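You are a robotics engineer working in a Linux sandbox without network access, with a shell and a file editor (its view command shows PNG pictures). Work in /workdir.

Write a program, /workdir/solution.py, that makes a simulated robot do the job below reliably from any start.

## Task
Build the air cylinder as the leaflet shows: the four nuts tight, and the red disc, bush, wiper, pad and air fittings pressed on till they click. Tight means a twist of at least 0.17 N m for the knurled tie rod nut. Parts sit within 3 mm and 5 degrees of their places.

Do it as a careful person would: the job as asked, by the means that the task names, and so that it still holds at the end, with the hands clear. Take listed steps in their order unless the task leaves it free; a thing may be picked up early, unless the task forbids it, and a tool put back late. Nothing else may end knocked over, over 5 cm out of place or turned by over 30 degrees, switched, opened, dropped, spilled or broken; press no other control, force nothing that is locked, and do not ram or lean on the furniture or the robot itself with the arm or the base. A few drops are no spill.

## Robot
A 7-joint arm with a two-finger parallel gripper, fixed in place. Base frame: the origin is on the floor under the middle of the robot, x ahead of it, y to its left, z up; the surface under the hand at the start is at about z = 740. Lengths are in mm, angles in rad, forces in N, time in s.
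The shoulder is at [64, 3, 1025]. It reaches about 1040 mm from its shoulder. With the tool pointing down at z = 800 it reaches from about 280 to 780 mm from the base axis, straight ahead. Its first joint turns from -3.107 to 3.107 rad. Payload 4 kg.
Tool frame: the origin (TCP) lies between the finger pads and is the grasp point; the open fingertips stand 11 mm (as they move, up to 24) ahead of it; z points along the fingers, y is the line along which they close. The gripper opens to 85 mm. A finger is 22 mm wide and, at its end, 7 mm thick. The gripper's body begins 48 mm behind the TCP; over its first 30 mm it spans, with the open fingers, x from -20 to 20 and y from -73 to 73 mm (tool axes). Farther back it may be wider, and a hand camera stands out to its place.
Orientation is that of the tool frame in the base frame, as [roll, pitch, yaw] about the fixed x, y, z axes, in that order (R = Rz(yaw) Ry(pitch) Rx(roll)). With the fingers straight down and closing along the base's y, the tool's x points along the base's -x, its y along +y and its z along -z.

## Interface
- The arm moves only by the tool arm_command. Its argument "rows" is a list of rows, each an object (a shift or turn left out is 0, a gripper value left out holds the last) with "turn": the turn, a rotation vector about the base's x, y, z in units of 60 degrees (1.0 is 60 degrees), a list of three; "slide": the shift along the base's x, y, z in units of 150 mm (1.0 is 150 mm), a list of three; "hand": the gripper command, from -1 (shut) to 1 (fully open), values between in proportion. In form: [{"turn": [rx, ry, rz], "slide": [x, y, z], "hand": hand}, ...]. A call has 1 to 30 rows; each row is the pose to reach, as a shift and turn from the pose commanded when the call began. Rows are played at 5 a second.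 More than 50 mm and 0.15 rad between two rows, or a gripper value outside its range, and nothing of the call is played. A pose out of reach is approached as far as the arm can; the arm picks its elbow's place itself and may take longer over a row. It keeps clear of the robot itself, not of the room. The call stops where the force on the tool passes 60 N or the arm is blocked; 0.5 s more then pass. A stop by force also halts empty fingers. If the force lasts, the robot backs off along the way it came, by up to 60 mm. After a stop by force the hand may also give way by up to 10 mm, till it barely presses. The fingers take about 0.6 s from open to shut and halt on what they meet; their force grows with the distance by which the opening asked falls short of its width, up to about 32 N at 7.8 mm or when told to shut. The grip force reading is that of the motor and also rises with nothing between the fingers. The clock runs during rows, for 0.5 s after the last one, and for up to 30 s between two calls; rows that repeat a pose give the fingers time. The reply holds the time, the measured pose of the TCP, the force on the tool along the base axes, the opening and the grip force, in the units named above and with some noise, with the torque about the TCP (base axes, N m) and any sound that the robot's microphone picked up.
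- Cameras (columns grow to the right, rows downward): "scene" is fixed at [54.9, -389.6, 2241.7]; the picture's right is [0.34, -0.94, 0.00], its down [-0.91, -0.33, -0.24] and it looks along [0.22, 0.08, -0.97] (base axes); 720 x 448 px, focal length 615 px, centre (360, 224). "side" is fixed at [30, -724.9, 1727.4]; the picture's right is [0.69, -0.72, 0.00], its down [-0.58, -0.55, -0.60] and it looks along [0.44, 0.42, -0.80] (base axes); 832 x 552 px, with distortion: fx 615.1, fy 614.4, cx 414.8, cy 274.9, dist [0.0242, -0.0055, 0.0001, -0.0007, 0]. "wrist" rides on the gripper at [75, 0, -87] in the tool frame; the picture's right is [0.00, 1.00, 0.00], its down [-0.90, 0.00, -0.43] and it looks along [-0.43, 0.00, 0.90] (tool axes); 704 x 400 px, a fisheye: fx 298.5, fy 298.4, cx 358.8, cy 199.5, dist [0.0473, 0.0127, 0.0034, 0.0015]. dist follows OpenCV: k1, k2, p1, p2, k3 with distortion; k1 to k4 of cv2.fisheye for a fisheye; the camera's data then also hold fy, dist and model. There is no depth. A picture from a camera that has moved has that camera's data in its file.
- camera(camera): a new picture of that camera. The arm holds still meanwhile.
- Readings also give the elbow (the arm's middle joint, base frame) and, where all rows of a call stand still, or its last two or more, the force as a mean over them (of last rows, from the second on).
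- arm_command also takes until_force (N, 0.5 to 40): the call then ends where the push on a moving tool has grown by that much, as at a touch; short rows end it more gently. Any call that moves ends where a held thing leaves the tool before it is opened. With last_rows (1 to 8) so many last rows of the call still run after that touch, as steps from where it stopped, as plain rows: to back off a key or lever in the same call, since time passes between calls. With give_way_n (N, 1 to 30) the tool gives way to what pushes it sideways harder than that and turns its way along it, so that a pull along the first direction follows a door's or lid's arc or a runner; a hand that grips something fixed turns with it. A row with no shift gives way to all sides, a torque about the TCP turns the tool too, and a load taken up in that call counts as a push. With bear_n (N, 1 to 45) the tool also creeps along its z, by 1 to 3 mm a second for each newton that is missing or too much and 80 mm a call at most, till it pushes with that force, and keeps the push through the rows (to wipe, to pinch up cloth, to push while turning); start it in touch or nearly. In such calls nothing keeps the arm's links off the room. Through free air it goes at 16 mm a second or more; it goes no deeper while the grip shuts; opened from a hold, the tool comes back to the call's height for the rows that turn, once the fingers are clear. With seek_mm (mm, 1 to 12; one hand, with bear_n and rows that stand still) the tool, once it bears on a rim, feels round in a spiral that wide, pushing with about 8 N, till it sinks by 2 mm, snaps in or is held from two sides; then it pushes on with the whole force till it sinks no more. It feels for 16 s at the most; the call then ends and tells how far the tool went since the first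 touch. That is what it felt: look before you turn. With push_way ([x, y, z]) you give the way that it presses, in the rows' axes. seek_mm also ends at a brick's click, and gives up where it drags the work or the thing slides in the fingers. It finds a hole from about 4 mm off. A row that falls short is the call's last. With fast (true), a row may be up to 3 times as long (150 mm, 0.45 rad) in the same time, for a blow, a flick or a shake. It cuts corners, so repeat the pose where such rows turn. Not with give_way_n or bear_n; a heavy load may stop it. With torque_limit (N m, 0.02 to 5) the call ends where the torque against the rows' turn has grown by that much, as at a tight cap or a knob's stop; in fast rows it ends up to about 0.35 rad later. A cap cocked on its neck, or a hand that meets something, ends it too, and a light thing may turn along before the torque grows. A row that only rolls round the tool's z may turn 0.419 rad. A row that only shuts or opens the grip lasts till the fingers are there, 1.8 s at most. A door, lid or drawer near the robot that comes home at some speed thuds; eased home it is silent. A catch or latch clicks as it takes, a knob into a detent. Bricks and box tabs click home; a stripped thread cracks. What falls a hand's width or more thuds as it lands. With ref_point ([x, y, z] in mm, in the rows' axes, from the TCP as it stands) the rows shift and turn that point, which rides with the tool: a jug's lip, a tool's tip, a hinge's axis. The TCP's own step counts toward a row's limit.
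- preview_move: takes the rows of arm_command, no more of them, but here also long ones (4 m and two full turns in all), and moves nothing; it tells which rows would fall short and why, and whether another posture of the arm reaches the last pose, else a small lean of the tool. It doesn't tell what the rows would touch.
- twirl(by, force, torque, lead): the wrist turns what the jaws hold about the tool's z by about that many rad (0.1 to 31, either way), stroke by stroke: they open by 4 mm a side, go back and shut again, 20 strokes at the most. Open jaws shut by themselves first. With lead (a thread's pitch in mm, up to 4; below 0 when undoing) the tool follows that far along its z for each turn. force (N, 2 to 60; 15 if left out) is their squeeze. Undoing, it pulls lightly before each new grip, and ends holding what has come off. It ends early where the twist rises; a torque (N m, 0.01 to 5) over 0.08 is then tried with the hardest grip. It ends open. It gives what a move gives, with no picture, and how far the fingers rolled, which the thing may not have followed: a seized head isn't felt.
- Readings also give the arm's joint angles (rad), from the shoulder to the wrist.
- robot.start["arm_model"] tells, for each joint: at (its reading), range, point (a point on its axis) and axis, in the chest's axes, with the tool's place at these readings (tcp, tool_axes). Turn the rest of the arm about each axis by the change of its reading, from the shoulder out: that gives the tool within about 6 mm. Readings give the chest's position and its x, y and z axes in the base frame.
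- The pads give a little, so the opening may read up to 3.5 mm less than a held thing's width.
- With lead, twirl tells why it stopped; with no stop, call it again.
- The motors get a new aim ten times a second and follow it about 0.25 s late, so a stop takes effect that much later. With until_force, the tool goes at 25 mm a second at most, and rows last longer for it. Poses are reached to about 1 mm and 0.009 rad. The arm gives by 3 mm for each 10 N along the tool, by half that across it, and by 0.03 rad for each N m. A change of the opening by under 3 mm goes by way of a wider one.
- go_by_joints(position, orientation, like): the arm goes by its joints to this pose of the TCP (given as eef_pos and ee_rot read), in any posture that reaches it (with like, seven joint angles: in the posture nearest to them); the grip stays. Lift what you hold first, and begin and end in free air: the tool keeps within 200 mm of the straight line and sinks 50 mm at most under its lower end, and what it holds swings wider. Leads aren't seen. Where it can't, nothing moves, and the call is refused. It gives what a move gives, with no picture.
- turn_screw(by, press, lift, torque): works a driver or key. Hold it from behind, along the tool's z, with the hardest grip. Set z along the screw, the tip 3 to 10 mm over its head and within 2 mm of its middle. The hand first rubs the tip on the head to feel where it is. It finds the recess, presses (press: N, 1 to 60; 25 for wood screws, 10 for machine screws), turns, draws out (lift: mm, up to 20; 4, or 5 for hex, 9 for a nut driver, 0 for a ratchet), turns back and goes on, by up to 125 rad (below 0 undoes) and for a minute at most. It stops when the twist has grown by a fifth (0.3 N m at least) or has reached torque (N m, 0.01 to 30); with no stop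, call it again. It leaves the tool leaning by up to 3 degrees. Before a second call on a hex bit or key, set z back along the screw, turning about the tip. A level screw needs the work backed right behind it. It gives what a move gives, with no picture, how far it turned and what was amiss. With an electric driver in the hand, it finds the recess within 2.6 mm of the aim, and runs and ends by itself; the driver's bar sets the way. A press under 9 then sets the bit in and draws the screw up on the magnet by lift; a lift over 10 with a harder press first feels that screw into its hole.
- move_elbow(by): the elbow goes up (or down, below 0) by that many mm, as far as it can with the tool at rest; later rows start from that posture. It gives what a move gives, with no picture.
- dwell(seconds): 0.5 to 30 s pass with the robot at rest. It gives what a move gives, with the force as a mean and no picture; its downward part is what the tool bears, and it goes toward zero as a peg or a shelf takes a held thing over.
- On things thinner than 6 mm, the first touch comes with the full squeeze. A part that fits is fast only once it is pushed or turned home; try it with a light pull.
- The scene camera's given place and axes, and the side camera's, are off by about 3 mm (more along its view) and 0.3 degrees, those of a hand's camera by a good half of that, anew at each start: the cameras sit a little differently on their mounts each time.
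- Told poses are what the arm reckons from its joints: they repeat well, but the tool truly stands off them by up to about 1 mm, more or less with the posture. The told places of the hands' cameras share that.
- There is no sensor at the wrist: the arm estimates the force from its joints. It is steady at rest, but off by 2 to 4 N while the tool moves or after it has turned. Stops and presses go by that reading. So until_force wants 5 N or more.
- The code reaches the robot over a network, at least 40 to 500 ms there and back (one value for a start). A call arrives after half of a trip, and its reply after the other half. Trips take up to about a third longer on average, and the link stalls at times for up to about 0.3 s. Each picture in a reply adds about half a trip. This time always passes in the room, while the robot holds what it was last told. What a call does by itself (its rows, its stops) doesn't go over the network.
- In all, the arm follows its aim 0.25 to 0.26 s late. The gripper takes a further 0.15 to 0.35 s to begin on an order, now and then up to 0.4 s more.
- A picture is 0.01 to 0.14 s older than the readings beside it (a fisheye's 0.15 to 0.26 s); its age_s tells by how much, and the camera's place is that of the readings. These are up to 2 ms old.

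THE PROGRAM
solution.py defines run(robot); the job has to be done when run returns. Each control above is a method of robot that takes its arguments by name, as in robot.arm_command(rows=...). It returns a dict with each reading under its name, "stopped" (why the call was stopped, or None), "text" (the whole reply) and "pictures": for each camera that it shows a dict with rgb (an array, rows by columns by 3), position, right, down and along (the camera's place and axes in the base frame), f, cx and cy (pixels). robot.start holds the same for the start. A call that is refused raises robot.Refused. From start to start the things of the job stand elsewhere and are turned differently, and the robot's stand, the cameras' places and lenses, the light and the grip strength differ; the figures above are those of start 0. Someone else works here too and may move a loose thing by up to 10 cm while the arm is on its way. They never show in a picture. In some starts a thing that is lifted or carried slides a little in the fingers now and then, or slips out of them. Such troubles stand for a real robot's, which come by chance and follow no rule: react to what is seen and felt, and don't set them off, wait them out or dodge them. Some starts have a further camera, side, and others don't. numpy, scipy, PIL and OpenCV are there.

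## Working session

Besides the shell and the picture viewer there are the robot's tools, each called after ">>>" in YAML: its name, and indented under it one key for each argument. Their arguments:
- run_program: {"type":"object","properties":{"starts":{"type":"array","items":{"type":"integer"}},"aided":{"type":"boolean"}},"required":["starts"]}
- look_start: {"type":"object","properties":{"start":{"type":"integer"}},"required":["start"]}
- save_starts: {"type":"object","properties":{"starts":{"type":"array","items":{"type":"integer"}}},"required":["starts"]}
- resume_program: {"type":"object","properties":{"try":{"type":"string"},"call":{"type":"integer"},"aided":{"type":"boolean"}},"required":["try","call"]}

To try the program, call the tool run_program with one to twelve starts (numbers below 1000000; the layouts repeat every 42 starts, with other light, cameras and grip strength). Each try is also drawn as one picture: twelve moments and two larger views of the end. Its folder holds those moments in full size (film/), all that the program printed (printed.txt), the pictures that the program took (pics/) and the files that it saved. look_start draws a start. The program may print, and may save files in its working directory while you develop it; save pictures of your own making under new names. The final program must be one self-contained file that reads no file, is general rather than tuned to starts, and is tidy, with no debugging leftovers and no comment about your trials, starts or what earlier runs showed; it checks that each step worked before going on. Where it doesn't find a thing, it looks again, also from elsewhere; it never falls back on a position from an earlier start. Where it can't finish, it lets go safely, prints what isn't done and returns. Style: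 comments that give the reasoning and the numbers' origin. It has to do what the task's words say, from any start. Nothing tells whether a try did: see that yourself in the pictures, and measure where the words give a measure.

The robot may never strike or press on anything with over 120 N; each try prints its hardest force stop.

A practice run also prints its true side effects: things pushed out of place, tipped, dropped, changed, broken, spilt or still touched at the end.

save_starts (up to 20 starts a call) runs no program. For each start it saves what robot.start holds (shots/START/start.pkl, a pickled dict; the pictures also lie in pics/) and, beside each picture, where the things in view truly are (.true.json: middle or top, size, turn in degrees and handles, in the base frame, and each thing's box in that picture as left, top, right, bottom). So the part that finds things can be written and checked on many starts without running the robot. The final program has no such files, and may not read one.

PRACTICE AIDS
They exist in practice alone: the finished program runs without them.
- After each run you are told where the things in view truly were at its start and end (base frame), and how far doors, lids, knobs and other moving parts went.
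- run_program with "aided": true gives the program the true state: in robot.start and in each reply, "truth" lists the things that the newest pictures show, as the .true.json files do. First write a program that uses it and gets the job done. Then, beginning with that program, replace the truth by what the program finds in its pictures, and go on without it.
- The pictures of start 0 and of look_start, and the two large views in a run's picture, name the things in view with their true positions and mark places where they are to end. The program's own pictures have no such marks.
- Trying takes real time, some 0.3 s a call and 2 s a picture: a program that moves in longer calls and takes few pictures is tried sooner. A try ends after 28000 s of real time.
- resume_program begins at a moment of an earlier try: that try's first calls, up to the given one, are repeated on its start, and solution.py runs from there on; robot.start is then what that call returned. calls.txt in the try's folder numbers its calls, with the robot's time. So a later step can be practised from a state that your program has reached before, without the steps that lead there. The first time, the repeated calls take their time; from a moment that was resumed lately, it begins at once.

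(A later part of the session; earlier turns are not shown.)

```bash
cd /workdir/dev; cat -n src/60_bench.py
```

```text
     1	# ---------------------------------------------------------------------------------------------
     2	# What is where on the bench
     3	# ---------------------------------------------------------------------------------------------
     4	
     5	# Large parts first: what lies inside one of them (a dark bore, say) is not a nut.
     6	PARTS = [HEAD, BARREL, PAD, ROD, RED, BLUE, BROWN, BUSH, YELLOW, WIPER, SEAL, NUT, FITTING]
     7	
     8	
     9	class Item:
    10	    """A loose part: its pose, how well that fits, and the views that showed it."""
    11	
    12	    def __init__(self, shape, pose, views):
    13	        self.shape, self.pose, self.views = shape, pose, views
    14	        self.score = likeness(shape, pose, views)[0]
    15	        self.middle = pose.out(UP * shape.height / 2)
    16	        self.solids = shape.solids(pose)
    17	        self.lying = abs(pose.axis[2]) < 0.5
    18	
    19	    def overturned(self):
    20	        return self.pose.turned(vec(np.pi, 0, 0), self.middle)
    21	
    22	    def grips(self, lean):
    23	        """Tool poses that hold the part across its axis, leant so far about the closing line."""
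    24	        shape, axis, (low, top) = self.shape, self.pose.axis, self.shape.grip
    25	        across = unit(np.cross(UP, axis)) if abs(axis[2]) < 0.999 else self.pose.axes[:, 0]
    26	        # Each hold: a height on the axis, how far the tips sink past it, and the closing line.
    27	        if self.lying:
    28	            down = np.cross(across, axis)
    29	            holds = [(height, min(shape.width / 2 - 1.2, 14), across * side) for side in (1, -1)
    30	                     for height in {(shape.tips + top) / 2,
    31	                                    *np.clip(shape.balance + vec(0, 8, 16), low + 3, top - 3)}]
    32	        else:
    33	            down = -axis * np.sign(axis[2])
    34	            hold = (top, top - shape.tips) if axis[2] > 0 else (low, top - low - 1)
    35	            holds = [(*hold, rot(axis * k * np.pi / 12) @ across) for k in range(24)]
    36	        # A leaning fingertip has one corner deepest. It goes so far past the part's middle that
    37	        # the pad is centred on the part at 0.3 of the way up from there.
    38	        corner, turn = vec(-11 * np.sign(lean), 0, tip_ahead(shape.width)), rot([0, lean, 0])
    39	        for height, sink, closing in holds:
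    40	            past = lean and np.clip(0.3 * sink / np.tan(2 * lean), -10, 10)
    41	            axes = np.column_stack([np.cross(closing, down), closing, down])
    42	            yield (Pose(self.pose.out(UP * height), axes)
    43	                   * Pose(vec(-past, 0, sink) - turn @ corner, turn))
    44	
    45	
    46	def best_views(views, shape, pose, count=3):
    47	    """The nearest views that show most of a part."""
    48	    points = pose.out(shape.cloud)
    49	    showing = [view for view in views if view.sees(view.project(points)).mean() > 0.9]
    50	    return sorted(showing, key=lambda view: norm(view.pos - pose.pos))[:count]
    51	
    52	
    53	class Bench:
    54	    """The fixed things, as solids, and the loose parts."""
    55	
    56	    def __init__(self, fixture, views):
    57	        self.fixture, self.z = fixture, fixture.pos[2]
    58	        self.items, self.built, self.refuted = [], {}, []
    59	        self.first_items, self.first_views = [], []
    60	        chart = self.chart(views)
    61	        cells = fixture.into(chart.points)
    62	        # Rails and block are screwed on square to the fixture; the leaflet's stand is not.
    63	        rail = chart.best(rail_pattern, 140, 8, [0])[1]
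    64	        other = chart.best(rail_pattern, 140, 8, [0], abs(rail.into(chart.points)[..., 0]) > 40)[1]
    65	        block = chart.best(block_pattern, 135, 24, [0], within(cells, 150, 500))[1]
    66	        self.leaflet = chart.best(leaflet_pattern, 245, 4, np.arange(-0.45, 0.46, 0.025),
    67	                                  within(cells, 130, 300, (220, 0)))[1]
    68	        self.low = [Solid(rail, (12, 124), 0, 8), Solid(other, (12, 124), 0, 8),
    69	                    Solid(block, (30, 113), 0, 22), Solid(fixture, (64, 84), 0, 10),
    70	                    Solid(fixture, (60, 13), 0, 22), Solid(fixture, (40, 40), 0, 32),
    71	                    Solid(fixture * Pose([0, 55, 0]), (13, 15), 0, 32)]
    72	        # The sheet leans back by half a radian and stands 260 mm high.
    73	        self.tall = [Solid(self.leaflet * Pose([0, 0, 0], rot([0, 0.46, 0])) * Pose([27, 0, 0]),
    74	                           (30, 222), 0, 310)]
    75	        self.tall += [Solid(fixture * Pose([x, y, 0]), [4], 0, 131) for x, y in TIE_RODS]
    76	        self.mat = self._mat_outline(chart)
    77	
    78	    def _mat_outline(self, chart):
    79	        labels, _ = ndimage.label(ndimage.binary_opening(chart.plan("mat", 4) > 0.7, iterations=4))
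    80	        mat = labels == np.bincount(labels[labels > 0]).argmax()
    81	        corners = self.fixture.into(chart.points[mat])
    82	        return np.percentile(corners, 0.05, 0), np.percentile(corners, 99.95, 0)
    83	
    84	    def chart(self, views, centre=None, half=(360, 720)):
    85	        centre = self.fixture.out([60, 0, 0]) if centre is None else centre
    86	        return Chart(views, Pose(centre, rot(UP * heading(self.fixture.axes[:, 0]))), half)
    87	
    88	    def open_mat(self, points, margin=0.0):
    89	        """Whether points are over the mat and not behind the leaflet, whose drawings mislead."""
    90	        p, q = self.fixture.into(points)[..., :2], self.leaflet.into(points)
    91	        return (np.all((p > self.mat[0][:2] + margin) & (p < self.mat[1][:2] - margin), -1)
    92	                & ~((q[..., 0] > -margin) & (abs(q[..., 1]) < 215 + margin)))
    93	
    94	    def supports(self):
    95	        return self.low + [solid for item in self.built.values() for solid in item.solids]
    96	
    97	    def floor(self, point):
    98	        """The spot under a point, or just over it, at which a thing would rest."""
    99	        tops = [solid.pose.pos[2] + solid.half[-1] for solid in self.supports()
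   100	                if solid.gap(at_height(point, solid.pose.pos[2])) < 0]
   101	        return at_height(point, max([self.z] + [top for top in tops if top < point[2] + 20]))
   102	
   103	    def solids(self):
   104	        parts = self.items + list(self.built.values())
   105	        return self.low + self.tall + [solid for item in parts for solid in item.solids]
   106	
   107	    def obstacles(self, but=None, under=200):
   108	        """What the hand keeps off. Loose parts tip over, and tie rods would pass between the
   109	        points of its cloud, so both get a margin. So much room under the cylinder's overhangs
   110	        counts as solid, so that the way straight up is always free."""
   111	        loose = [solid for item in self.items if item is not but for solid in item.solids]
   112	        return (self.low + [solid.grown(3, 0) for solid in loose + self.tall]
   113	                + [solid.grown(0, under) for item in self.built.values() for solid in item.solids])
   114	
   115	    def screen(self, views, z, loose=()):
   116	        """Rules out the pixels where the cylinder or these parts hide things at this height."""
   117	        for item in [*self.built.values(), *loose]:
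   118	            points = item.pose.out(item.shape.cloud)
   119	            for view in views if points[:, 2].max() > z + 5 else []:
   120	                view.hide(points[points[:, 2] > z])
   121	
   122	    def fit(self, shape, pose, views):
   123	        """The item at about this pose."""
   124	        middle = pose.out(UP * shape.height / 2)
   125	        floor = self.floor(pose.out(UP * shape.balance))[2]
   126	        guesses = [pose, Pose(at_height(pose.pos, floor - shape.lowest(pose.axis)), pose.axes)]
   127	        if shape is HEAD or abs(pose.axis[2]) < 0.5:
   128	            guesses += [guesses[1].turned(UP * (a + b), middle)
   129	                        for a in np.arange(-2, 3) * (0.03 if shape in (HEAD, ROD) else 0.1)
   130	                        for b in np.arange(4 if shape is HEAD else 1) * np.pi / 2]
   131	            if shape is ROD:  # its shaft may rest on something
   132	                guesses += [guess.turned(swing(guess.axis, UP) * share, guess.out(UP * 18))
   133	                            for guess in guesses[2:] for share in (0.05, 0.1, 0.15, 0.2)]
   134	        elif shape is SEAL:  # it may hang over a rail in any direction
   135	            guesses += [shape.resting(at_height(middle, self.z), rot(level(a) * 0.16) @ UP)
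   136	                        for a in np.arange(12) * np.pi / 6]
   137	        shifts = vec(*[(x, y, 0) for x in range(-4, 5) for y in range(-4, 5)]) * 1.2
   138	        pose = refine(shape, best_guess(shape, guesses, shifts, views), views, (5, 5, 2), 0.1)
   139	        if not shape.flat or abs(pose.axis[2]) < 0.3:
   140	            return Item(shape, self.at_rest(shape, pose, views), views)
   141	        # A ring's tilt shows badly in pictures, so the ways in which it can rest are favoured.
   142	        fits = [(0.15, Item(shape, pose, views))]
   143	        for kind in range(3):
   144	            rest = self.ring_rests(shape, pose)[kind][0]
   145	            rest = refine(shape, best_guess(shape, [rest], shifts, views), views, (5, 5, .05), 5e-4)
   146	            rest, error = self.ring_rests(shape, rest)[kind]
   147	            if error < 4:
   148	                fits.append((0.04 * max(0, error + 1), Item(shape, rest, views)))
   149	        return max(fits, key=lambda fit: fit[1].score - fit[0])[1]
   150	
   151	    def ring_rests(self, shape, pose):
   152	        """A ring at this spot lying on the mat, lying on the nearest support, and leaning on its
   153	        edge; each with the mm by which the spot is wrong for that."""
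   154	        middle = pose.out(UP * shape.height / 2)
   155	        spot = at_height(middle, self.z)
   156	        solid = min(self.low, key=lambda solid: solid.gap(spot + UP * 4))
   157	        p = solid.pose.into(spot)[:2]
   158	        beyond = abs(p) - solid.half[:2]
   159	        gap = norm(np.maximum(beyond, 0)) + min(0, beyond.max())
   160	        away = solid.pose.axes[:, :2] @ unit(np.sign(p) * np.maximum(beyond - min(0, gap - 1), 0))
   161	        tilts = np.linspace(0.05, 1.2, 116)
   162	        run = shape.radius * np.cos(tilts) + gap - shape.height / 2 * np.sin(tilts)
   163	        tilt = tilts[np.argmin(abs(run * np.tan(tilts) - 2 * solid.half[2]))]
   164	        return [(shape.resting(spot), shape.radius - 1 - gap),
   165	                (shape.resting(at_height(spot, self.floor(middle - away * max(0, gap + 2))[2])), gap),
   166	                (shape.resting(spot, UP * np.cos(tilt) + away * np.sin(tilt)),
   167	                 max(-gap, gap + 2 - shape.radius))]
   168	
   169	    def fit_tumbled(self, shape, pose, views):
   170	        """As fit, for a part that has fallen and may lean on something at any slant."""
   171	        spot = self.floor(pose.out(UP * shape.height / 2))
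   172	        shifts = vec(*[(x, y, z) for x in range(-10, 11, 2) for y in range(-10, 11, 2)
   173	                       for z in (-8, -4, 0, 4, 8)])
   174	        rough = [best_guess(shape, [shape.resting(spot, rot(level(a) * tilt) @ UP)
   175	                                    for a in np.arange(12) * np.pi / 6], shifts, views)
   176	                 for tilt in (np.arange(0.3, 1.6, 0.3) if shape.flat else np.arange(0.4, 3, 0.4))]
   177	        items = [Item(shape, pose, views)]
   178	        for guess in rough:
   179	            item = Item(shape, refine(shape, guess, views, (5, 5, 5), 0.2), views)
   180	            points = item.pose.out(shape.cloud)
   181	            gaps, heights = gap_to(self.solids(), points), points[:, 2]
   182	            propped = gaps[heights > item.middle[2] - 4].min() < 4
   183	            if propped and np.minimum(gaps, heights - self.z)[heights < item.middle[2]].min() < 4:
   184	                items.append(item)
   185	        return max(items, key=lambda item: item.score)
   186	
   187	    def nearest_rest(self, shape, pose):
   188	        """The pose into which a part settles from this one on a level floor."""
   189	        axis = max((rot(UP * heading(pose.axis)) @ axis for axis in shape.attitudes()),
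   190	                   key=lambda axis: axis @ pose.axis)
   191	        rest = shape.resting(self.floor(pose.out(UP * shape.height / 2)), axis)
   192	        rest.axes = (rot(swing(pose.axis, axis)) @ pose.axes if abs(axis[2]) > 0.5 else
   193	                     rot(UP * heading(axis)) @ rot([0, np.arccos(axis[2]), 0]))
   194	        return rest
   195	
   196	    def at_rest(self, shape, pose, views):
   197	        """A part that rests about as it would on a level floor does so exactly, unless there is
   198	        something to lean on. That sharpens the fit."""
   199	        rest, middle = self.nearest_rest(shape, pose), UP * shape.height / 2
   200	        may_lean = gap_to(self.low, rest.out(shape.cloud) * [1, 1, 0] + UP * self.z).min() < 3
   201	        if may_lean and (angle_between(rest.axis, pose.axis) > 0.2
   202	                         or abs(rest.out(middle) - pose.out(middle))[2] > 4):
   203	            return pose
   204	        return refine(shape, rest, views, (5, 5, 0.05), (0.1 if abs(rest.axis[2]) < 0.5 else 5e-4, 5e-4))
   205	
   206	    def known(self, shape):
   207	        return [item for item in self.items if item.shape is shape]
   208	
   209	    def missing(self, shape):
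   210	        return shape.count - sum(i.shape is shape for i in self.items + list(self.built.values()))
   211	
   212	    def take_stock(self, views):
   213	        self.items, chart = [], self.chart(views)
   214	        for shape in PARTS:
   215	            if self.missing(shape):
   216	                self.find(chart, shape)
   217	        if not self.first_views:
   218	            self.first_items, self.first_views = list(self.items), views
   219	
   220	    def recheck(self, item, views, afresh):
   221	        """Fits an item anew to close views. If the newest doesn't bear it out, the part is sought
   222	        afresh in that view alone, since it may have been moved; None if it isn't there either."""
   223	        fresh = self.fit(item.shape, item.pose, views)
   224	        if item.shape.stubby and not fresh.lying:
   225	            other = self.fit(item.shape, fresh.overturned(), views)
   226	            fresh = other if other.score > fresh.score + 0.17 else fresh
   227	        newest = likeness(item.shape, fresh.pose, views[-1:], cluttered=len(views) > 1)[0]
   228	        doubt = newest < (0.3 if fresh.lying else 0.5)
   229	        log('  recheck', item.shape.name, len(views), fresh.middle, 'moved', fresh.middle - item.middle, 'tilt %.1f' % np.degrees(angle_between(fresh.pose.axis, UP)), 's %.2f' % fresh.score, doubt)  # DEV
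   230	        self.items.remove(item)
   231	        if doubt or afresh:
   232	            found = self.find(self.chart(views[-1:], self.floor(item.middle), (110, 110)),
   233	                              item.shape, 1)
   234	            if found:
   235	                return found[0]
   236	        self.items.append(item if doubt else fresh)
   237	        return None if doubt else fresh
   238	
   239	    def find(self, chart, shape, count=None, least=0.55):
   240	        """Adds the missing parts of this shape from the chart. Upright ones are by far the most
   241	        usual, so other attitudes are only tried where those don't convince, and count less."""
   242	        count, found = count or self.missing(shape), []
   243	        where = self.open_mat(chart.points)
   244	        taken = [solid for solid in self.solids() if solid not in self.low]
   245	        enough = 1.25 if self.first_views and shape.stubby else 1.05
   246	        passes = [(axis, self.fit, handicap)
   247	                  for axis, handicap in zip(shape.attitudes(), (0, 0.3 * shape.flat, 0.15))]
   248	        passes += [(UP, self.fit_tumbled, 0.1)] * (shape.flat or shape.stubby)
   249	        for axis, fit, handicap in passes:
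   250	            tried = 0
   251	            for score, pose in sightings(chart, shape, axis, where):
   252	                if tried > count + 2 or sum(merit > enough for merit, _ in found) >= count:
   253	                    break
   254	                spot = self.floor(pose.out(UP * shape.height / 2))
   255	                pose = pose.shifted(UP * (spot - chart.frame.pos))
   256	                views = best_views(chart.views, shape, pose)
   257	                if views and is_free(shape, pose, taken):
   258	                    tried += 1
   259	                    if fit == self.fit or gap_to(self.supports(), spot) < shape.radius + 10:
   260	                        item = fit(shape, pose, views)
   261	                        found.append((item.score + 0.5 * score - handicap - self.doubt(item), item))
   262	            if sum(merit > enough for merit, _ in found) >= count:
   263	                break
   264	        added = []
   265	        log('   find', shape.name, ' '.join('%.2f/%.2f@%d,%d,%d,%d' % (m, i.score, *i.middle - UP * self.z, np.degrees(np.arccos(min(1,i.pose.axis[2])))) for m, i in sorted(found, key=lambda f: -f[0])[:count + 2]))  # DEV
   266	        for merit, item in sorted(found, key=lambda fit: -fit[0]):
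   267	            if merit > least and len(added) < count and is_free(shape, item.pose, self.solids()):
   268	                added.append(item)
   269	                self.items.append(item)
   270	        return added
   271	
   272	    def doubt(self, item):
   273	        """What speaks against a sighting: it has proved wrong before, it is a black part where
   274	        the block and the base have their dark holes, it lies sunk in a support, or the place
   275	        looked so without the part."""
   276	        def count_near(items, reach):
   277	            return sum(i.shape is item.shape and norm(i.middle - item.middle) < reach for i in items)
   278	        on_top = 15 < self.floor(item.middle)[2] - self.z < 40
   279	        doubt = 0.2 * count_near(self.refuted, 15) + 0.5 * (on_top and item.shape is NUT)
   280	        if item.pose.axis[2] < 0.9 and not item.shape.flat and gap_to(self.low, item.middle) < 3:
   281	            doubt += 0.3
   282	        elsewhere = count_near(self.first_items, np.inf) - count_near(self.first_items, 40)
   283	        if elsewhere == item.shape.count:
   284	            views = best_views(self.first_views, item.shape, item.pose)
   285	            doubt += likeness(item.shape, item.pose, views)[0]
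   286	        return doubt
   287	
   288	
   289	def is_free(shape, pose, solids):
   290	    """Whether a part at this pose keeps out of the solids, but for the error of a rough fit."""
   291	    core = np.outer(np.arange(7, max(8, shape.height), 4), UP)
   292	    return gap_to(solids, pose.out(core)).min() > 0 and np.mean(
   293	        gap_to(solids, pose.out(shape.cloud)) < -1) < 0.3
   294	
   295	
```

```bash
cd /workdir/dev; cat -n src/70_handler.py
```

```text
     1	# ---------------------------------------------------------------------------------------------
     2	# Looking round, picking up and putting down
     3	# ---------------------------------------------------------------------------------------------
     4	
     5	PLAY = 12.0  # the fingers open by so much more than a part's width
     6	LINK = 50.0  # half the thickness of the arm
     7	
     8	
     9	def pitch_of(held):
    10	    """How far a held part's axis is turned from the hand's, about the closing line. Above 0,
    11	    the camera is on the hand's lower side once the part is upright."""
    12	    return np.arctan2(-held.axis[0], -held.axis[2])
    13	
    14	
    15	def crowding(gap):
    16	    """What it costs to pass things this closely. Fits are good to 2 mm, so more overlap is out."""
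    17	    return 0.25 * max(0, 7 - gap) + 6 * max(0, -gap) if gap > -2 else np.inf
    18	
    19	
    20	class Handler(Arm):
    21	    """The arm together with what it has seen. `shape` is the part in the fingers, if any, and
    22	    `held` its pose in the tool's frame."""
    23	
    24	    def __init__(self, robot):
    25	        super().__init__(robot)
    26	        self.mount = np.zeros(12)
    27	        self.bench = self.shape = self.held = self.picked_at = self.lost_at = None
    28	        self.bad_grips = []
    29	
    30	    def look(self):
    31	        picture = self.call("camera", camera="wrist")["pictures"]["wrist"]
    32	        return View(picture, self.tool, self.opening, self.mount)
    33	
    34	    def overlook(self, bearing, radius, height=360):
    35	        """The tool's pose from which the camera looks straight down on that place."""
    36	        axes = hand_axes(bearing + np.pi / 2) @ rot([0, 0.445, 0])
    37	        return Pose(self.polar(bearing, radius, BENCH + height) - axes @ CAMERA.pos, axes)
    38	
    39	    def survey(self, radius):
    40	        """Pictures along a half circle, 145 mm apart, so that every place shows in several."""
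    41	        views = []
    42	        for bearing in np.radians(np.arange(-96, 97, 16)) * (1 if self.aim.pos[1] < 0 else -1):
    43	            if self.bench:
    44	                self.travel(self.made_safe(self.overlook(bearing, radius), hand_cloud(85)), 85)
    45	            else:
    46	                self.follow(self.arc(self.overlook(bearing, radius)), 85)
    47	            views.append(self.look())
    48	        return views
    49	
    50	    def get_bearings(self):
    51	        """Finds the fixture, calibrates the camera on it, and charts the bench and the parts."""
    52	        bearing = self.bearing(self.tool.pos)
    53	        self.straighten(Pose(self.polar(bearing, 400, BENCH + 360), hand_axes(bearing + np.pi / 2)))
    54	        for radius in (520, 440):
    55	            views = self.survey(radius)
    56	            self.mount[6:] = np.mean([view.offset for view in views], 0)
    57	            chart = Chart(views, Pose([400, 0, BENCH]), (450, 800))
    58	            score, fixture = chart.best(fixture_pattern, 130, 16, np.arange(-1.5, 1.51, 0.1))
    59	            if score > 0.45:
    60	                break
    61	        else:
    62	            raise Setback("the fixture was not found")
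    63	        yaws = self.bearing(fixture.pos) + vec(2.7, 1.4, 0, -1.4, -2.7)
    64	        self.follow(self.arc(Pose(fixture.out(UP * 250), hand_axes(yaws[0]))))
    65	        close = []
    66	        for yaw in yaws:
    67	            self.follow(self.arc(Pose(fixture.out(UP * 175), hand_axes(yaw))))
    68	            close.append(self.look())
    69	        fixture, self.mount, screws = calibrate(close, fixture, self.mount, False)
    70	        if screws < 6:
    71	            raise Setback("the fixture's screws were not found")
    72	        # Pictures can't tell the bench's height from the camera's; the lug's top (32) is felt.
    73	        on_lug = fixture * Pose([0, PORT + 7, 32 + tip_ahead(0)], hand_axes(np.pi / 2))
    74	        self.follow(self.arc(on_lug.backed(120)), 0)
    75	        self.move(on_lug.backed(12), 25)
    76	        if self.touch(on_lug.backed(-8)):
    77	            fixture = fixture.shifted(UP * (self.tool.pos - on_lug.pos))
    78	        self.move(on_lug.backed(120), 25)
    79	        fixture, self.mount, _ = calibrate(close, fixture, self.mount, True)
    80	        for view in views:
    81	            view.remount(self.mount)
    82	        self.bench = Bench(Pose(fixture.pos, rot(UP * heading(fixture.axes[:, 0]))), views)
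    83	        self.bench.tall.append(Solid(Pose(at_height(self.shoulder, BENCH)), [100], 0, 350))
    84	        self.bench.take_stock(views)
    85	
    86	    def cloud(self, opening):
    87	        """Points of the hand and its load, which is taken as slid down to the fingertips."""
    88	        if not self.shape:
    89	            return hand_cloud(opening)
    90	        slide = np.clip(self.shape.height - self.shape.tips - 12, 0, 15)
    91	        return np.r_[hand_cloud(opening), self.held.out(self.shape.cloud - UP * slide)]
    92	
    93	    def made_safe(self, pose, cloud):
    94	        """The pose, drawn into the arm's reach and raised until the cloud is 15 mm clear."""
    95	        solids = self.bench.obstacles()
    96	        for _ in range(40):
    97	            points, wrist = pose.out(cloud), self.wrist(pose)
    98	            if self.posture(pose, 0.06) is None and abs(self.radius(wrist) - 450) > 60:
    99	                pose = pose.shifted(10 * level(self.bearing(wrist)) * np.sign(450 - self.radius(wrist)))
   100	            elif min(gap_to(solids, points).min(), points[:, 2].min() - self.bench.z - 20,
   101	                     gap_to(solids, self.links(pose)).min() - LINK) < 15:
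   102	                pose = pose.shifted(12 * UP)
   103	            else:
   104	                break
   105	        return pose
   106	
   107	    def drawn_out(self, pose, cloud):
   108	        """The pose, drawn back along the fingers until the cloud is under no overhang."""
   109	        for _ in range(12):
   110	            gaps = [gap_to(self.bench.obstacles(under=z), pose.out(cloud)) for z in (0, 200)]
   111	            if not np.any((gaps[1] < 4) & (gaps[0] > gaps[1] + 10)):
   112	                break
   113	            pose = pose.backed(10)
   114	        return pose
   115	
   116	    def travel(self, end, opening=None):
   117	        """Goes over everything on the way, but no higher: a part that slips out falls less far."""
   118	        cloud = np.r_[self.cloud(self.opening), hand_cloud(opening or self.opening)]
   119	        first, last = (self.drawn_out(pose, cloud) for pose in (self.aim, end))
   120	        way, low = [first] + self.arc(last, first), min(first.pos[2], last.pos[2])
   121	        if self.shape:
   122	            way[1:-1] = [Pose(at_height(pose.pos, low), pose.axes) for pose in way[1:-1]]
   123	        way = [self.made_safe(pose, cloud) for pose in way]
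   124	        need = ndimage.maximum_filter1d([pose.pos[2] for pose in way], 3)
   125	        hump = np.minimum(np.maximum.accumulate(need), np.maximum.accumulate(need[::-1])[::-1])
   126	        way = [self.made_safe(Pose(at_height(pose.pos, z), pose.axes), cloud)
   127	               for pose, z in zip(way, hump)]
   128	        poses = [self.aim]
   129	        for pose in [first, *way, last, end]:
   130	            if norm(pose.pos - poses[-1].pos) + norm(pose.turn_to(poses[-1])) > 1e-3:
   131	                poses += self.line(pose, start=poses[-1])
   132	        self.follow(poses[1:] or poses, opening)
   133	
   134	    def tidy_posture(self):
   135	        """The elbow drifts sideways as the arm swings round, and the wrist may have bent over to
   136	        its wrong side. Both cost reach."""
   137	        sideways = level(self.bearing(self.wrist(self.tool)) + np.pi / 2)
   138	        if abs((self.elbow - self.shoulder) @ sideways) > 110 or self.joints[5] < 0:
   139	            bearing = self.bearing(self.tool.pos)
   140	            pose = Pose(self.polar(bearing, 440, BENCH + 290), hand_axes(bearing))
   141	            self.travel(pose)
   142	            self.straighten(pose)
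   143	
   144	    def search_near(self, place, shape):
   145	        """Looks round a place from three sides: on the head, on the base, and on the bench."""
   146	        bench, views = self.bench, []
   147	        bearing, radius = self.bearing(place), np.clip(self.radius(place), 380, 600)
   148	        for side, out in ((-100, -50), (0, 70), (100, -50)):
   149	            pose = self.overlook(bearing + side / radius, radius + out, 320)
   150	            self.travel(self.made_safe(pose, hand_cloud(85)), 85)
   151	            views.append(self.look())
   152	        levels = [(bench.fixture.out(UP * height), (90, 110)) for height in (118, 32)
   153	                  if norm(bench.fixture.into(place)[:2]) < 150]
   154	        for centre, half in levels + [(at_height(place, bench.z), (240, 240))]:
   155	            bench.screen(views, centre[2], bench.items)
   156	            if bench.missing(shape):
   157	                bench.find(bench.chart(views, centre, half), shape, least=0.7)
   158	
   159	    def search_bench(self, radius, _):
   160	        views = self.survey(radius)
   161	        self.bench.screen(views, self.bench.z)
   162	        self.bench.take_stock(views)
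   163	
   164	    def locate(self, shape):
   165	        """A loose part of this shape. Where one is lost, looks where it was last, then over the
   166	        whole bench, then round the fixture, then over the bench from nearer and from farther."""
   167	        bench, near, wide = self.bench, self.search_near, self.search_bench
   168	        if self.lost_at is not None or not bench.known(shape):
   169	            for search, where in ((near, self.lost_at), (wide, 520), (near, bench.fixture.pos),
   170	                                  (wide, 400), (wide, 600)):
   171	                if where is not None and bench.missing(shape):
   172	                    search(where, shape)
   173	        self.lost_at = None
   174	        if not bench.known(shape):
   175	            raise Defeat(f"the {shape.name} is nowhere to be seen")
   176	        return min(bench.known(shape), key=lambda item: (item.lying, norm(item.middle - self.tool.pos)))
   177	
   178	    def hand_cost(self, tool, openings, solids, back=0):
   179	        """The crowding of the hand on its way to a pose from so far back; inf if it can't be.
   180	        The fingertips may come right down to the bench, the rest of the hand should not."""
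   181	        cloud = np.concatenate([hand_cloud(opening) for opening in openings])
   182	        heights = tool.out(cloud)[:, 2] - self.bench.z
   183	        if heights.min() < -1 or any(self.posture(tool.backed(b)) is None for b in (0, back)):
   184	            return np.inf
   185	        gap = min(heights[cloud[:, 2] < -10].min() - 3,
   186	                  gap_to(solids, self.links(tool)).min() - LINK - 10)
   187	        for distance in range(0, back + 1, 10):
   188	            if crowding(gap) < np.inf:
   189	                gap = min(gap, gap_to(solids, tool.backed(distance).out(cloud), 8).min())
   190	        return crowding(gap)
   191	
   192	    def raising(self, item, tool):
   193	        """Tool poses that stand the lying rod up while its heavy foot stays on the bench."""
   194	        foot, turn, poses = item.pose.out(UP * 16), swing(item.pose.axis, UP), []
   195	        for share in np.linspace(0, 1, 20)[1:]:
   196	            rod = item.pose.turned(turn * share, foot)
   197	            lift = self.bench.floor(foot)[2] + 4 * share - rod.pos[2] - ROD.lowest(rod.axis)
   198	            poses.append(tool.turned(turn * share, foot).shifted(UP * lift))
   199	        return poses
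   200	
   201	    def plan_grip(self, item, misfit_of):
   202	        """The best grip, if any: one that suits the fitting, else one that comes near it, with
   203	        room for the hand, little lean, little turning, and unlike those that have failed."""
   204	        shape, choices = item.shape, []
   205	        for lean in np.radians([0, *range(9, 64, 6)]):
   206	            for tool in [*item.grips(lean), *item.grips(-lean)] if lean else item.grips(0.0):
   207	                misfit = misfit_of(tool.inverse() * item.pose, 0.06)
   208	                cost = (12 + 6 * misfit) * (misfit > 0) + lean + 0.3 * norm(self.aim.turn_to(tool))
   209	                cost += 3 * sum(norm(bad.pos - tool.pos) < 8 and abs(bad.axes[:, 1] @ tool.axes[:, 1])
   210	                                > 0.93 for bad in self.bad_grips)
   211	                if shape is ROD and item.lying and misfit:  # only carried: it must balance
   212	                    cost += 0.3 * abs(item.pose.into(tool.out(UP * 17))[2] - ROD.balance) + 7 * lean
   213	                choices.append((cost, misfit, tool))
   214	        best, solids = (np.inf, None), self.bench.obstacles(item, 0)
   215	        openings = shape.width, shape.width + PLAY
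   216	        for cost, misfit, tool in sorted(choices, key=lambda choice: choice[0]):
   217	            if cost >= best[0]:
   218	                break
   219	            # Where there is room under a thin ring, the fingertips reach past it.
   220	            for deeper in (2, 0) if shape.flat else (0,):
   221	                grip = tool.backed(-deeper)
   222	                total = cost + 0.8 * (not deeper) + self.hand_cost(grip, openings, solids, 60)
   223	                if shape is ROD and item.lying and not misfit and total < best[0]:
   224	                    total += max(self.hand_cost(pose, openings[:1], solids)
   225	                                 for pose in self.raising(item, grip)[::2])
   226	                if total < best[0]:
   227	                    best = total, grip
   228	        return best[1]
   229	
   230	    def make_room(self, item):
   231	        """Takes the nearest neighbour of a part away, or else pushes the part itself."""
   232	        def any_grip(*_):
   233	            return 1.0
   234	        cloud = item.pose.out(item.shape.cloud)
   235	        gaps = {other: gap_to(other.solids, cloud).min() for other in self.bench.items}
   236	        for other in sorted(gaps, key=gaps.get):
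   237	            if other is not item and gaps[other] < 35 and self.plan_grip(other, any_grip):
   238	                self.pick(other, any_grip)
   239	                return self.put_down()
   240	        self.shove(item)
   241	        self.miss(item, "can't be reached")
   242	
   243	    def shove(self, item):
   244	        """Pushes a part that the fingers can't get round toward the open, if there is a way."""
   245	        bench, best = self.bench, (np.inf, None, None)
   246	        solids, cloud = bench.obstacles(item), item.pose.out(item.shape.cloud) + 3 * UP
   247	        for way in heading(bench.fixture.axes[:, 0]) + np.arange(16) * np.pi / 8:
   248	            push = level(way) * 70
   249	            gaps = [gap_to(solids, cloud + push * share).min() for share in np.linspace(0, 1, 12)]
   250	            if min(gaps) < min(gaps[0], 1) - 1.5 or not bench.open_mat(item.middle + push, 40):
   251	                continue
   252	            room = min(50, gap_to(solids, at_height(item.middle + push, bench.z + 4)))
   253	            behind = item.middle + level(way) * (((cloud - item.middle) @ level(way)).min() - 11)
   254	            for yaw in (way + np.pi / 2, way - np.pi / 2):
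   255	                for lean in [(x, y, 0) for x in (0, 0.5, -0.5) for y in (0, 0.5, -0.5)]:
   256	                    start = Pose(at_height(behind, cloud[:, 2].min() + 8 * norm(lean)),
   257	                                 hand_axes(yaw, lean)).backed(tip_ahead(0))
   258	                    cost = norm(lean) - 0.05 * room + 0.01 * abs(self.radius(behind + push) - 480)
   259	                    if cost < best[0]:
   260	                        cost += max(self.hand_cost(start.shifted(push * share), [0], solids, 45)
   261	                                    for share in np.linspace(0, 1, 5))
   262	                    if cost < best[0]:
   263	                        best = cost, start, push
   264	        _, start, push = best
   265	        log('NOTE shove', best[0], push)  # DEV
   266	        if start:
   267	            self.travel(start.backed(45), 0)
   268	            self.touch(start)
   269	            self.touch(self.aim.shifted(push), 8)
   270	            self.touch(self.aim.backed(45), 10)
   271	
   272	    def miss(self, item, why):
   273	        self.bench.items.remove(item)
   274	        self.lost_at = item.middle
   275	        raise Setback(f"the {item.shape.name} {why}")
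   276	
   277	    def look_closer(self, item, views, afresh=False):
   278	        view = self.look()
   279	        self.bench.screen([view], item.middle[2], set(self.bench.items) - {item})
   280	        seen = self.bench.recheck(item, views + [view], afresh)
   281	        if seen is None:
   282	            self.bench.refuted.append(item)
   283	            self.miss(item, "is not where it was")
   284	        return seen, list(seen.views)
   285	
   286	    def close_in(self, item, misfit_of):
   287	        """Looks at a part from afar and from just before the grip; gives it and the grip. Seen
   288	        aslant, a small part looks alike any way up, so one that fell is first seen from above."""
   289	        shape, views, pose = item.shape, [], None
   290	        opening = shape.width + PLAY
   291	        if item.lying and shape is not ROD or shape.stubby and item not in self.bench.first_items:
   292	            out = at_height(item.middle - self.bench.fixture.pos, 0)
   293	            eye = item.middle + unit(out) * max(0, 140 - norm(out))  # past the head's overhang
   294	            pose = self.overlook(self.bearing(eye), self.radius(eye), 200)
   295	            self.travel(self.made_safe(pose, hand_cloud(opening)), opening)
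   296	            item, views = self.look_closer(item, views, afresh=True)
   297	        for count in range(7):
   298	            grip = self.plan_grip(item, misfit_of)
   299	            if grip is None:
   300	                self.make_room(item)
   301	                raise Setback(f"the {shape.name} is hemmed in")
   302	            near = grip.backed(14 + (shape.width if item.lying else shape.height - shape.tips))
   303	            slack = max(1, count - 2)  # some parts' fits keep wavering a little
   304	            if count and (norm(pose.turn_to(near)) < 0.15 * slack
   305	                          and norm(near.pos - pose.pos) < 6 * slack):
   306	                return item, grip
   307	            pose = near if count else self.made_safe(near.backed(70), hand_cloud(opening))
   308	            if not count or norm(self.aim.turn_to(pose)) > 0.3:
   309	                self.travel(pose, opening)
   310	            elif self.touch(pose, 10):
   311	                self.bad_grips.append(grip)
   312	                self.move(self.aim.backed(30), 15)
   313	                self.miss(item, "could not be got at")
   314	            item, views = self.look_closer(item, views)
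   315	        self.miss(item, "can't be made out")
   316	
   317	    def pick(self, item, misfit_of):
   318	        item, grip = self.close_in(item, misfit_of)
   319	        shape, before = item.shape, self.aim
   320	        trouble = self.touch(grip) and norm(grip.pos - self.tool.pos) > 2.5
   321	        if not trouble:
   322	            # Well short of the width gives the full force, and the fingers don't snap shut on a
   323	            # slip. On a lying part the pads may cover its widest band.
   324	            self.set_opening(shape.width - 14)
   325	            trouble = not shape.width - 3.5 < self.opening < 2 * shape.radius + 2.5
   326	        if trouble:
   327	            on_neck = shape is NUT and item.pose.axis[2] > 0.9 and 14 < self.opening < 18
   328	            self.set_opening(shape.width + PLAY)
   329	            self.move(before)
   330	            if on_neck:
   331	                item.pose = item.overturned()
   332	                raise Setback("a nut stands on its head")
   333	            if any(norm(bad.pos - grip.pos) < 30 for bad in self.bad_grips):
   334	                self.shove(item)
   335	            self.bad_grips.append(grip)
   336	            self.miss(item, "could not be got between the fingers")
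   337	        self.bench.items.remove(item)
   338	        self.shape, self.held = shape, squeezed(shape, self.tool.inverse() * item.pose)
   339	        self.picked_at = item.middle
   340	        log('HELD', shape.name, self.held.pos, 'pitch %.3f' % pitch_of(self.held))  # DEV
   341	        if shape is ROD and item.lying and not misfit_of(self.held):
   342	            self.follow(self.raising(item, self.aim))
   343	        else:
   344	            self.move(self.aim.backed(30), 15)
   345	
   346	    def check_hold(self):
   347	        """Measures the held part's pose anew. It may be where it was gripped, have slid down, or
   348	        have turned as well. The freer a fit, the better it scores by chance, so it must win by
   349	        more. The rod's long outline leaves little to chance."""
   350	        shape, view, tool = self.shape, self.look(), self.tool
   351	        pose, pads = tool * self.held, tool.out(UP * (tip_ahead(shape.width) - 3))
   352	        drops = -np.outer(np.arange(-6, shape.height - shape.tips), UP)
   353	        turned = [pose.turned(tool.axes[:, 1] * pitch, pads)
   354	                  for pitch in np.arange(-6, 7) * min(0.08, 2.5 / shape.height)]
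   355	        anywhere = np.concatenate([drops[::2] + x * tool.axes[:, 0] for x in range(-8, 9)])
   356	        fits = []
   357	        for guesses, shifts, spread, tilt, lead in (([pose], drops[6:7], (1, 0.3, 0.3), 0.004, 0),
   358	                                                    ([pose], drops[8:], (0.3, 0.3, 2), 0.004, 0.12),
   359	                                                    (turned, anywhere, (4, 0.3, 4), 0.1, 0.3)):
   360	            guess = best_guess(shape, guesses, shifts, [view], True)
   361	            fit = refine(shape, guess, [view], spread, tilt, (2.5, 1.5), tool.axes)
   362	            score = likeness(shape, fit, [view], cluttered=True)[0]
   363	            fits.append((score - lead * (0.4 if shape is ROD else 1), tool.inverse() * fit))
   364	        log('  hold', shape.name, *['| %s %.2f s=%.2f' % ((p.pos - self.held.pos).round(1), pitch_of(p) - pitch_of(self.held), s) for s, p in fits], 'NOTE' * int(np.argmax([s for s, _ in fits])))  # DEV
   365	        score, held = max(fits, key=lambda fit: fit[0])
   366	        if score < 0.25:
   367	            self.put_down()
   368	            raise Setback(f"the {shape.name} hangs askew in the fingers")
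   369	        self.held = held
   370	
   371	    def ways_down(self):
   372	        """(cost, lean of the hand) for putting the held part down, the best first. Let go at half
   373	        the slant that would topple it, it comes to stand; else it is laid on its side."""
   374	        shape, pitch = self.shape, pitch_of(self.held)
   375	        toppling = np.arctan2(shape.bands[0][1], shape.balance)
   376	        lying = np.arccos(shape.attitudes()[:2][-1][2])
   377	        leans = np.clip([pitch, pitch - np.sign(pitch) * lying, *np.linspace(-1, 1, 13)], -1, 1)
   378	        slants = abs(pitch - leans)
   379	        return sorted(zip(np.where(slants < toppling / 2, 10 * slants / toppling,
   380	                                   12 + 10 * abs(slants - lying)), leans))
   381	
   382	    def free_place(self):
   383	        """A tool pose that has the held part on free mat, within easy reach and away from the
   384	        bench's edge. A part that is laid down lies crosswise, as suits a leaning grip."""
   385	        bench, shape, solids = self.bench, self.shape, self.bench.obstacles()
   386	        spots = bench.fixture.out([(x, y, 0) for x in range(-240, 400, 20) for y in range(-600, 600, 20)])
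   387	        room = np.minimum(gap_to(solids, spots + 4 * UP), gap_to(bench.tall, spots + 90 * UP) - 20)
   388	        cost = (np.maximum(0, shape.radius + 60 - room) + 0.03 * norm(spots - self.tool.pos)
   389	                + np.maximum(0, abs(self.radius(spots) - 470) - 120 * np.cos(pitch_of(self.held)) ** 2)
   390	                + 30 * ~bench.open_mat(spots, 130) + 1e3 * ~bench.open_mat(spots, 50 + shape.radius))
   391	        best = np.inf, None
   392	        for way_cost, lean in self.ways_down():
   393	            for k in np.argsort(cost)[:60:4] if way_cost < best[0] else []:
   394	                for yaw in np.arange(12) * np.pi / 6:
   395	                    axes = hand_axes(yaw, [0, lean, 0])
   396	                    part = shape.resting(spots[k], axes @ self.held.axis)
   397	                    tool = Pose(part.pos - axes @ self.held.pos, axes)
   398	                    tips = tool.out([(x, 0, tip_ahead(shape.width)) for x in (-11, 11)])
   399	                    tool = tool.shifted(UP * max(0, bench.z - tips[:, 2].min()))
   400	                    total = (way_cost + 0.05 * cost[k] + 0.3 * norm(self.aim.turn_to(tool))
   401	                             + 3 * abs(part.axis @ level(self.bearing(spots[k]))))
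   402	                    if total < best[0]:
   403	                        total += self.hand_cost(tool, [shape.width + PLAY], solids, 60)
   404	                        total += crowding(gap_to(solids, (tool * self.held).out(shape.cloud)).min() - 15)
   405	                    if total < best[0]:
   406	                        best = total, tool
   407	        if best[1] is None:
   408	            raise Defeat(f"there is no room to put the {shape.name} down")
   409	        return best[1]
   410	
   411	    def put_down(self):
   412	        place = self.free_place()
   413	        self.travel(place.shifted(UP * 35))
   414	        self.touch(place.shifted(-UP * 6))
   415	        shape = self.shape
   416	        self.bench.items.append(Item(shape, self.bench.nearest_rest(shape, self.tool * self.held), []))
   417	        self.let_go()
   418	        self.move(self.aim.backed(shape.height - shape.tips + 15), 25)
   419	
   420	    def let_go(self):
   421	        self.set_opening(self.shape.width + PLAY - 2)
   422	        self.shape = self.held = None
   423	
   424	
   425	def squeezed(shape, held):
   426	    """A part's pose in the hand once the flat pads have centred and squared it. A round part's
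   427	    y is laid along the closing line."""
   428	    point = held.out(UP * (shape.tips + shape.grip[1]) / 2)
   429	    held = held.turned(swing(held.axis, held.axis * [1, 0, 1]), point).shifted([0, -point[1], 0])
   430	    if (shape.flat or shape is BARREL) and held.axis[2] > 0:  # these fit either way up
   431	        held = held.turned(vec(0, np.pi, 0), held.out(UP * shape.height / 2))
   432	    if shape.round:
   433	        held.axes = rot([0, np.arctan2(held.axis[0], held.axis[2]), 0])
   434	    return held
   435	
   436	
```

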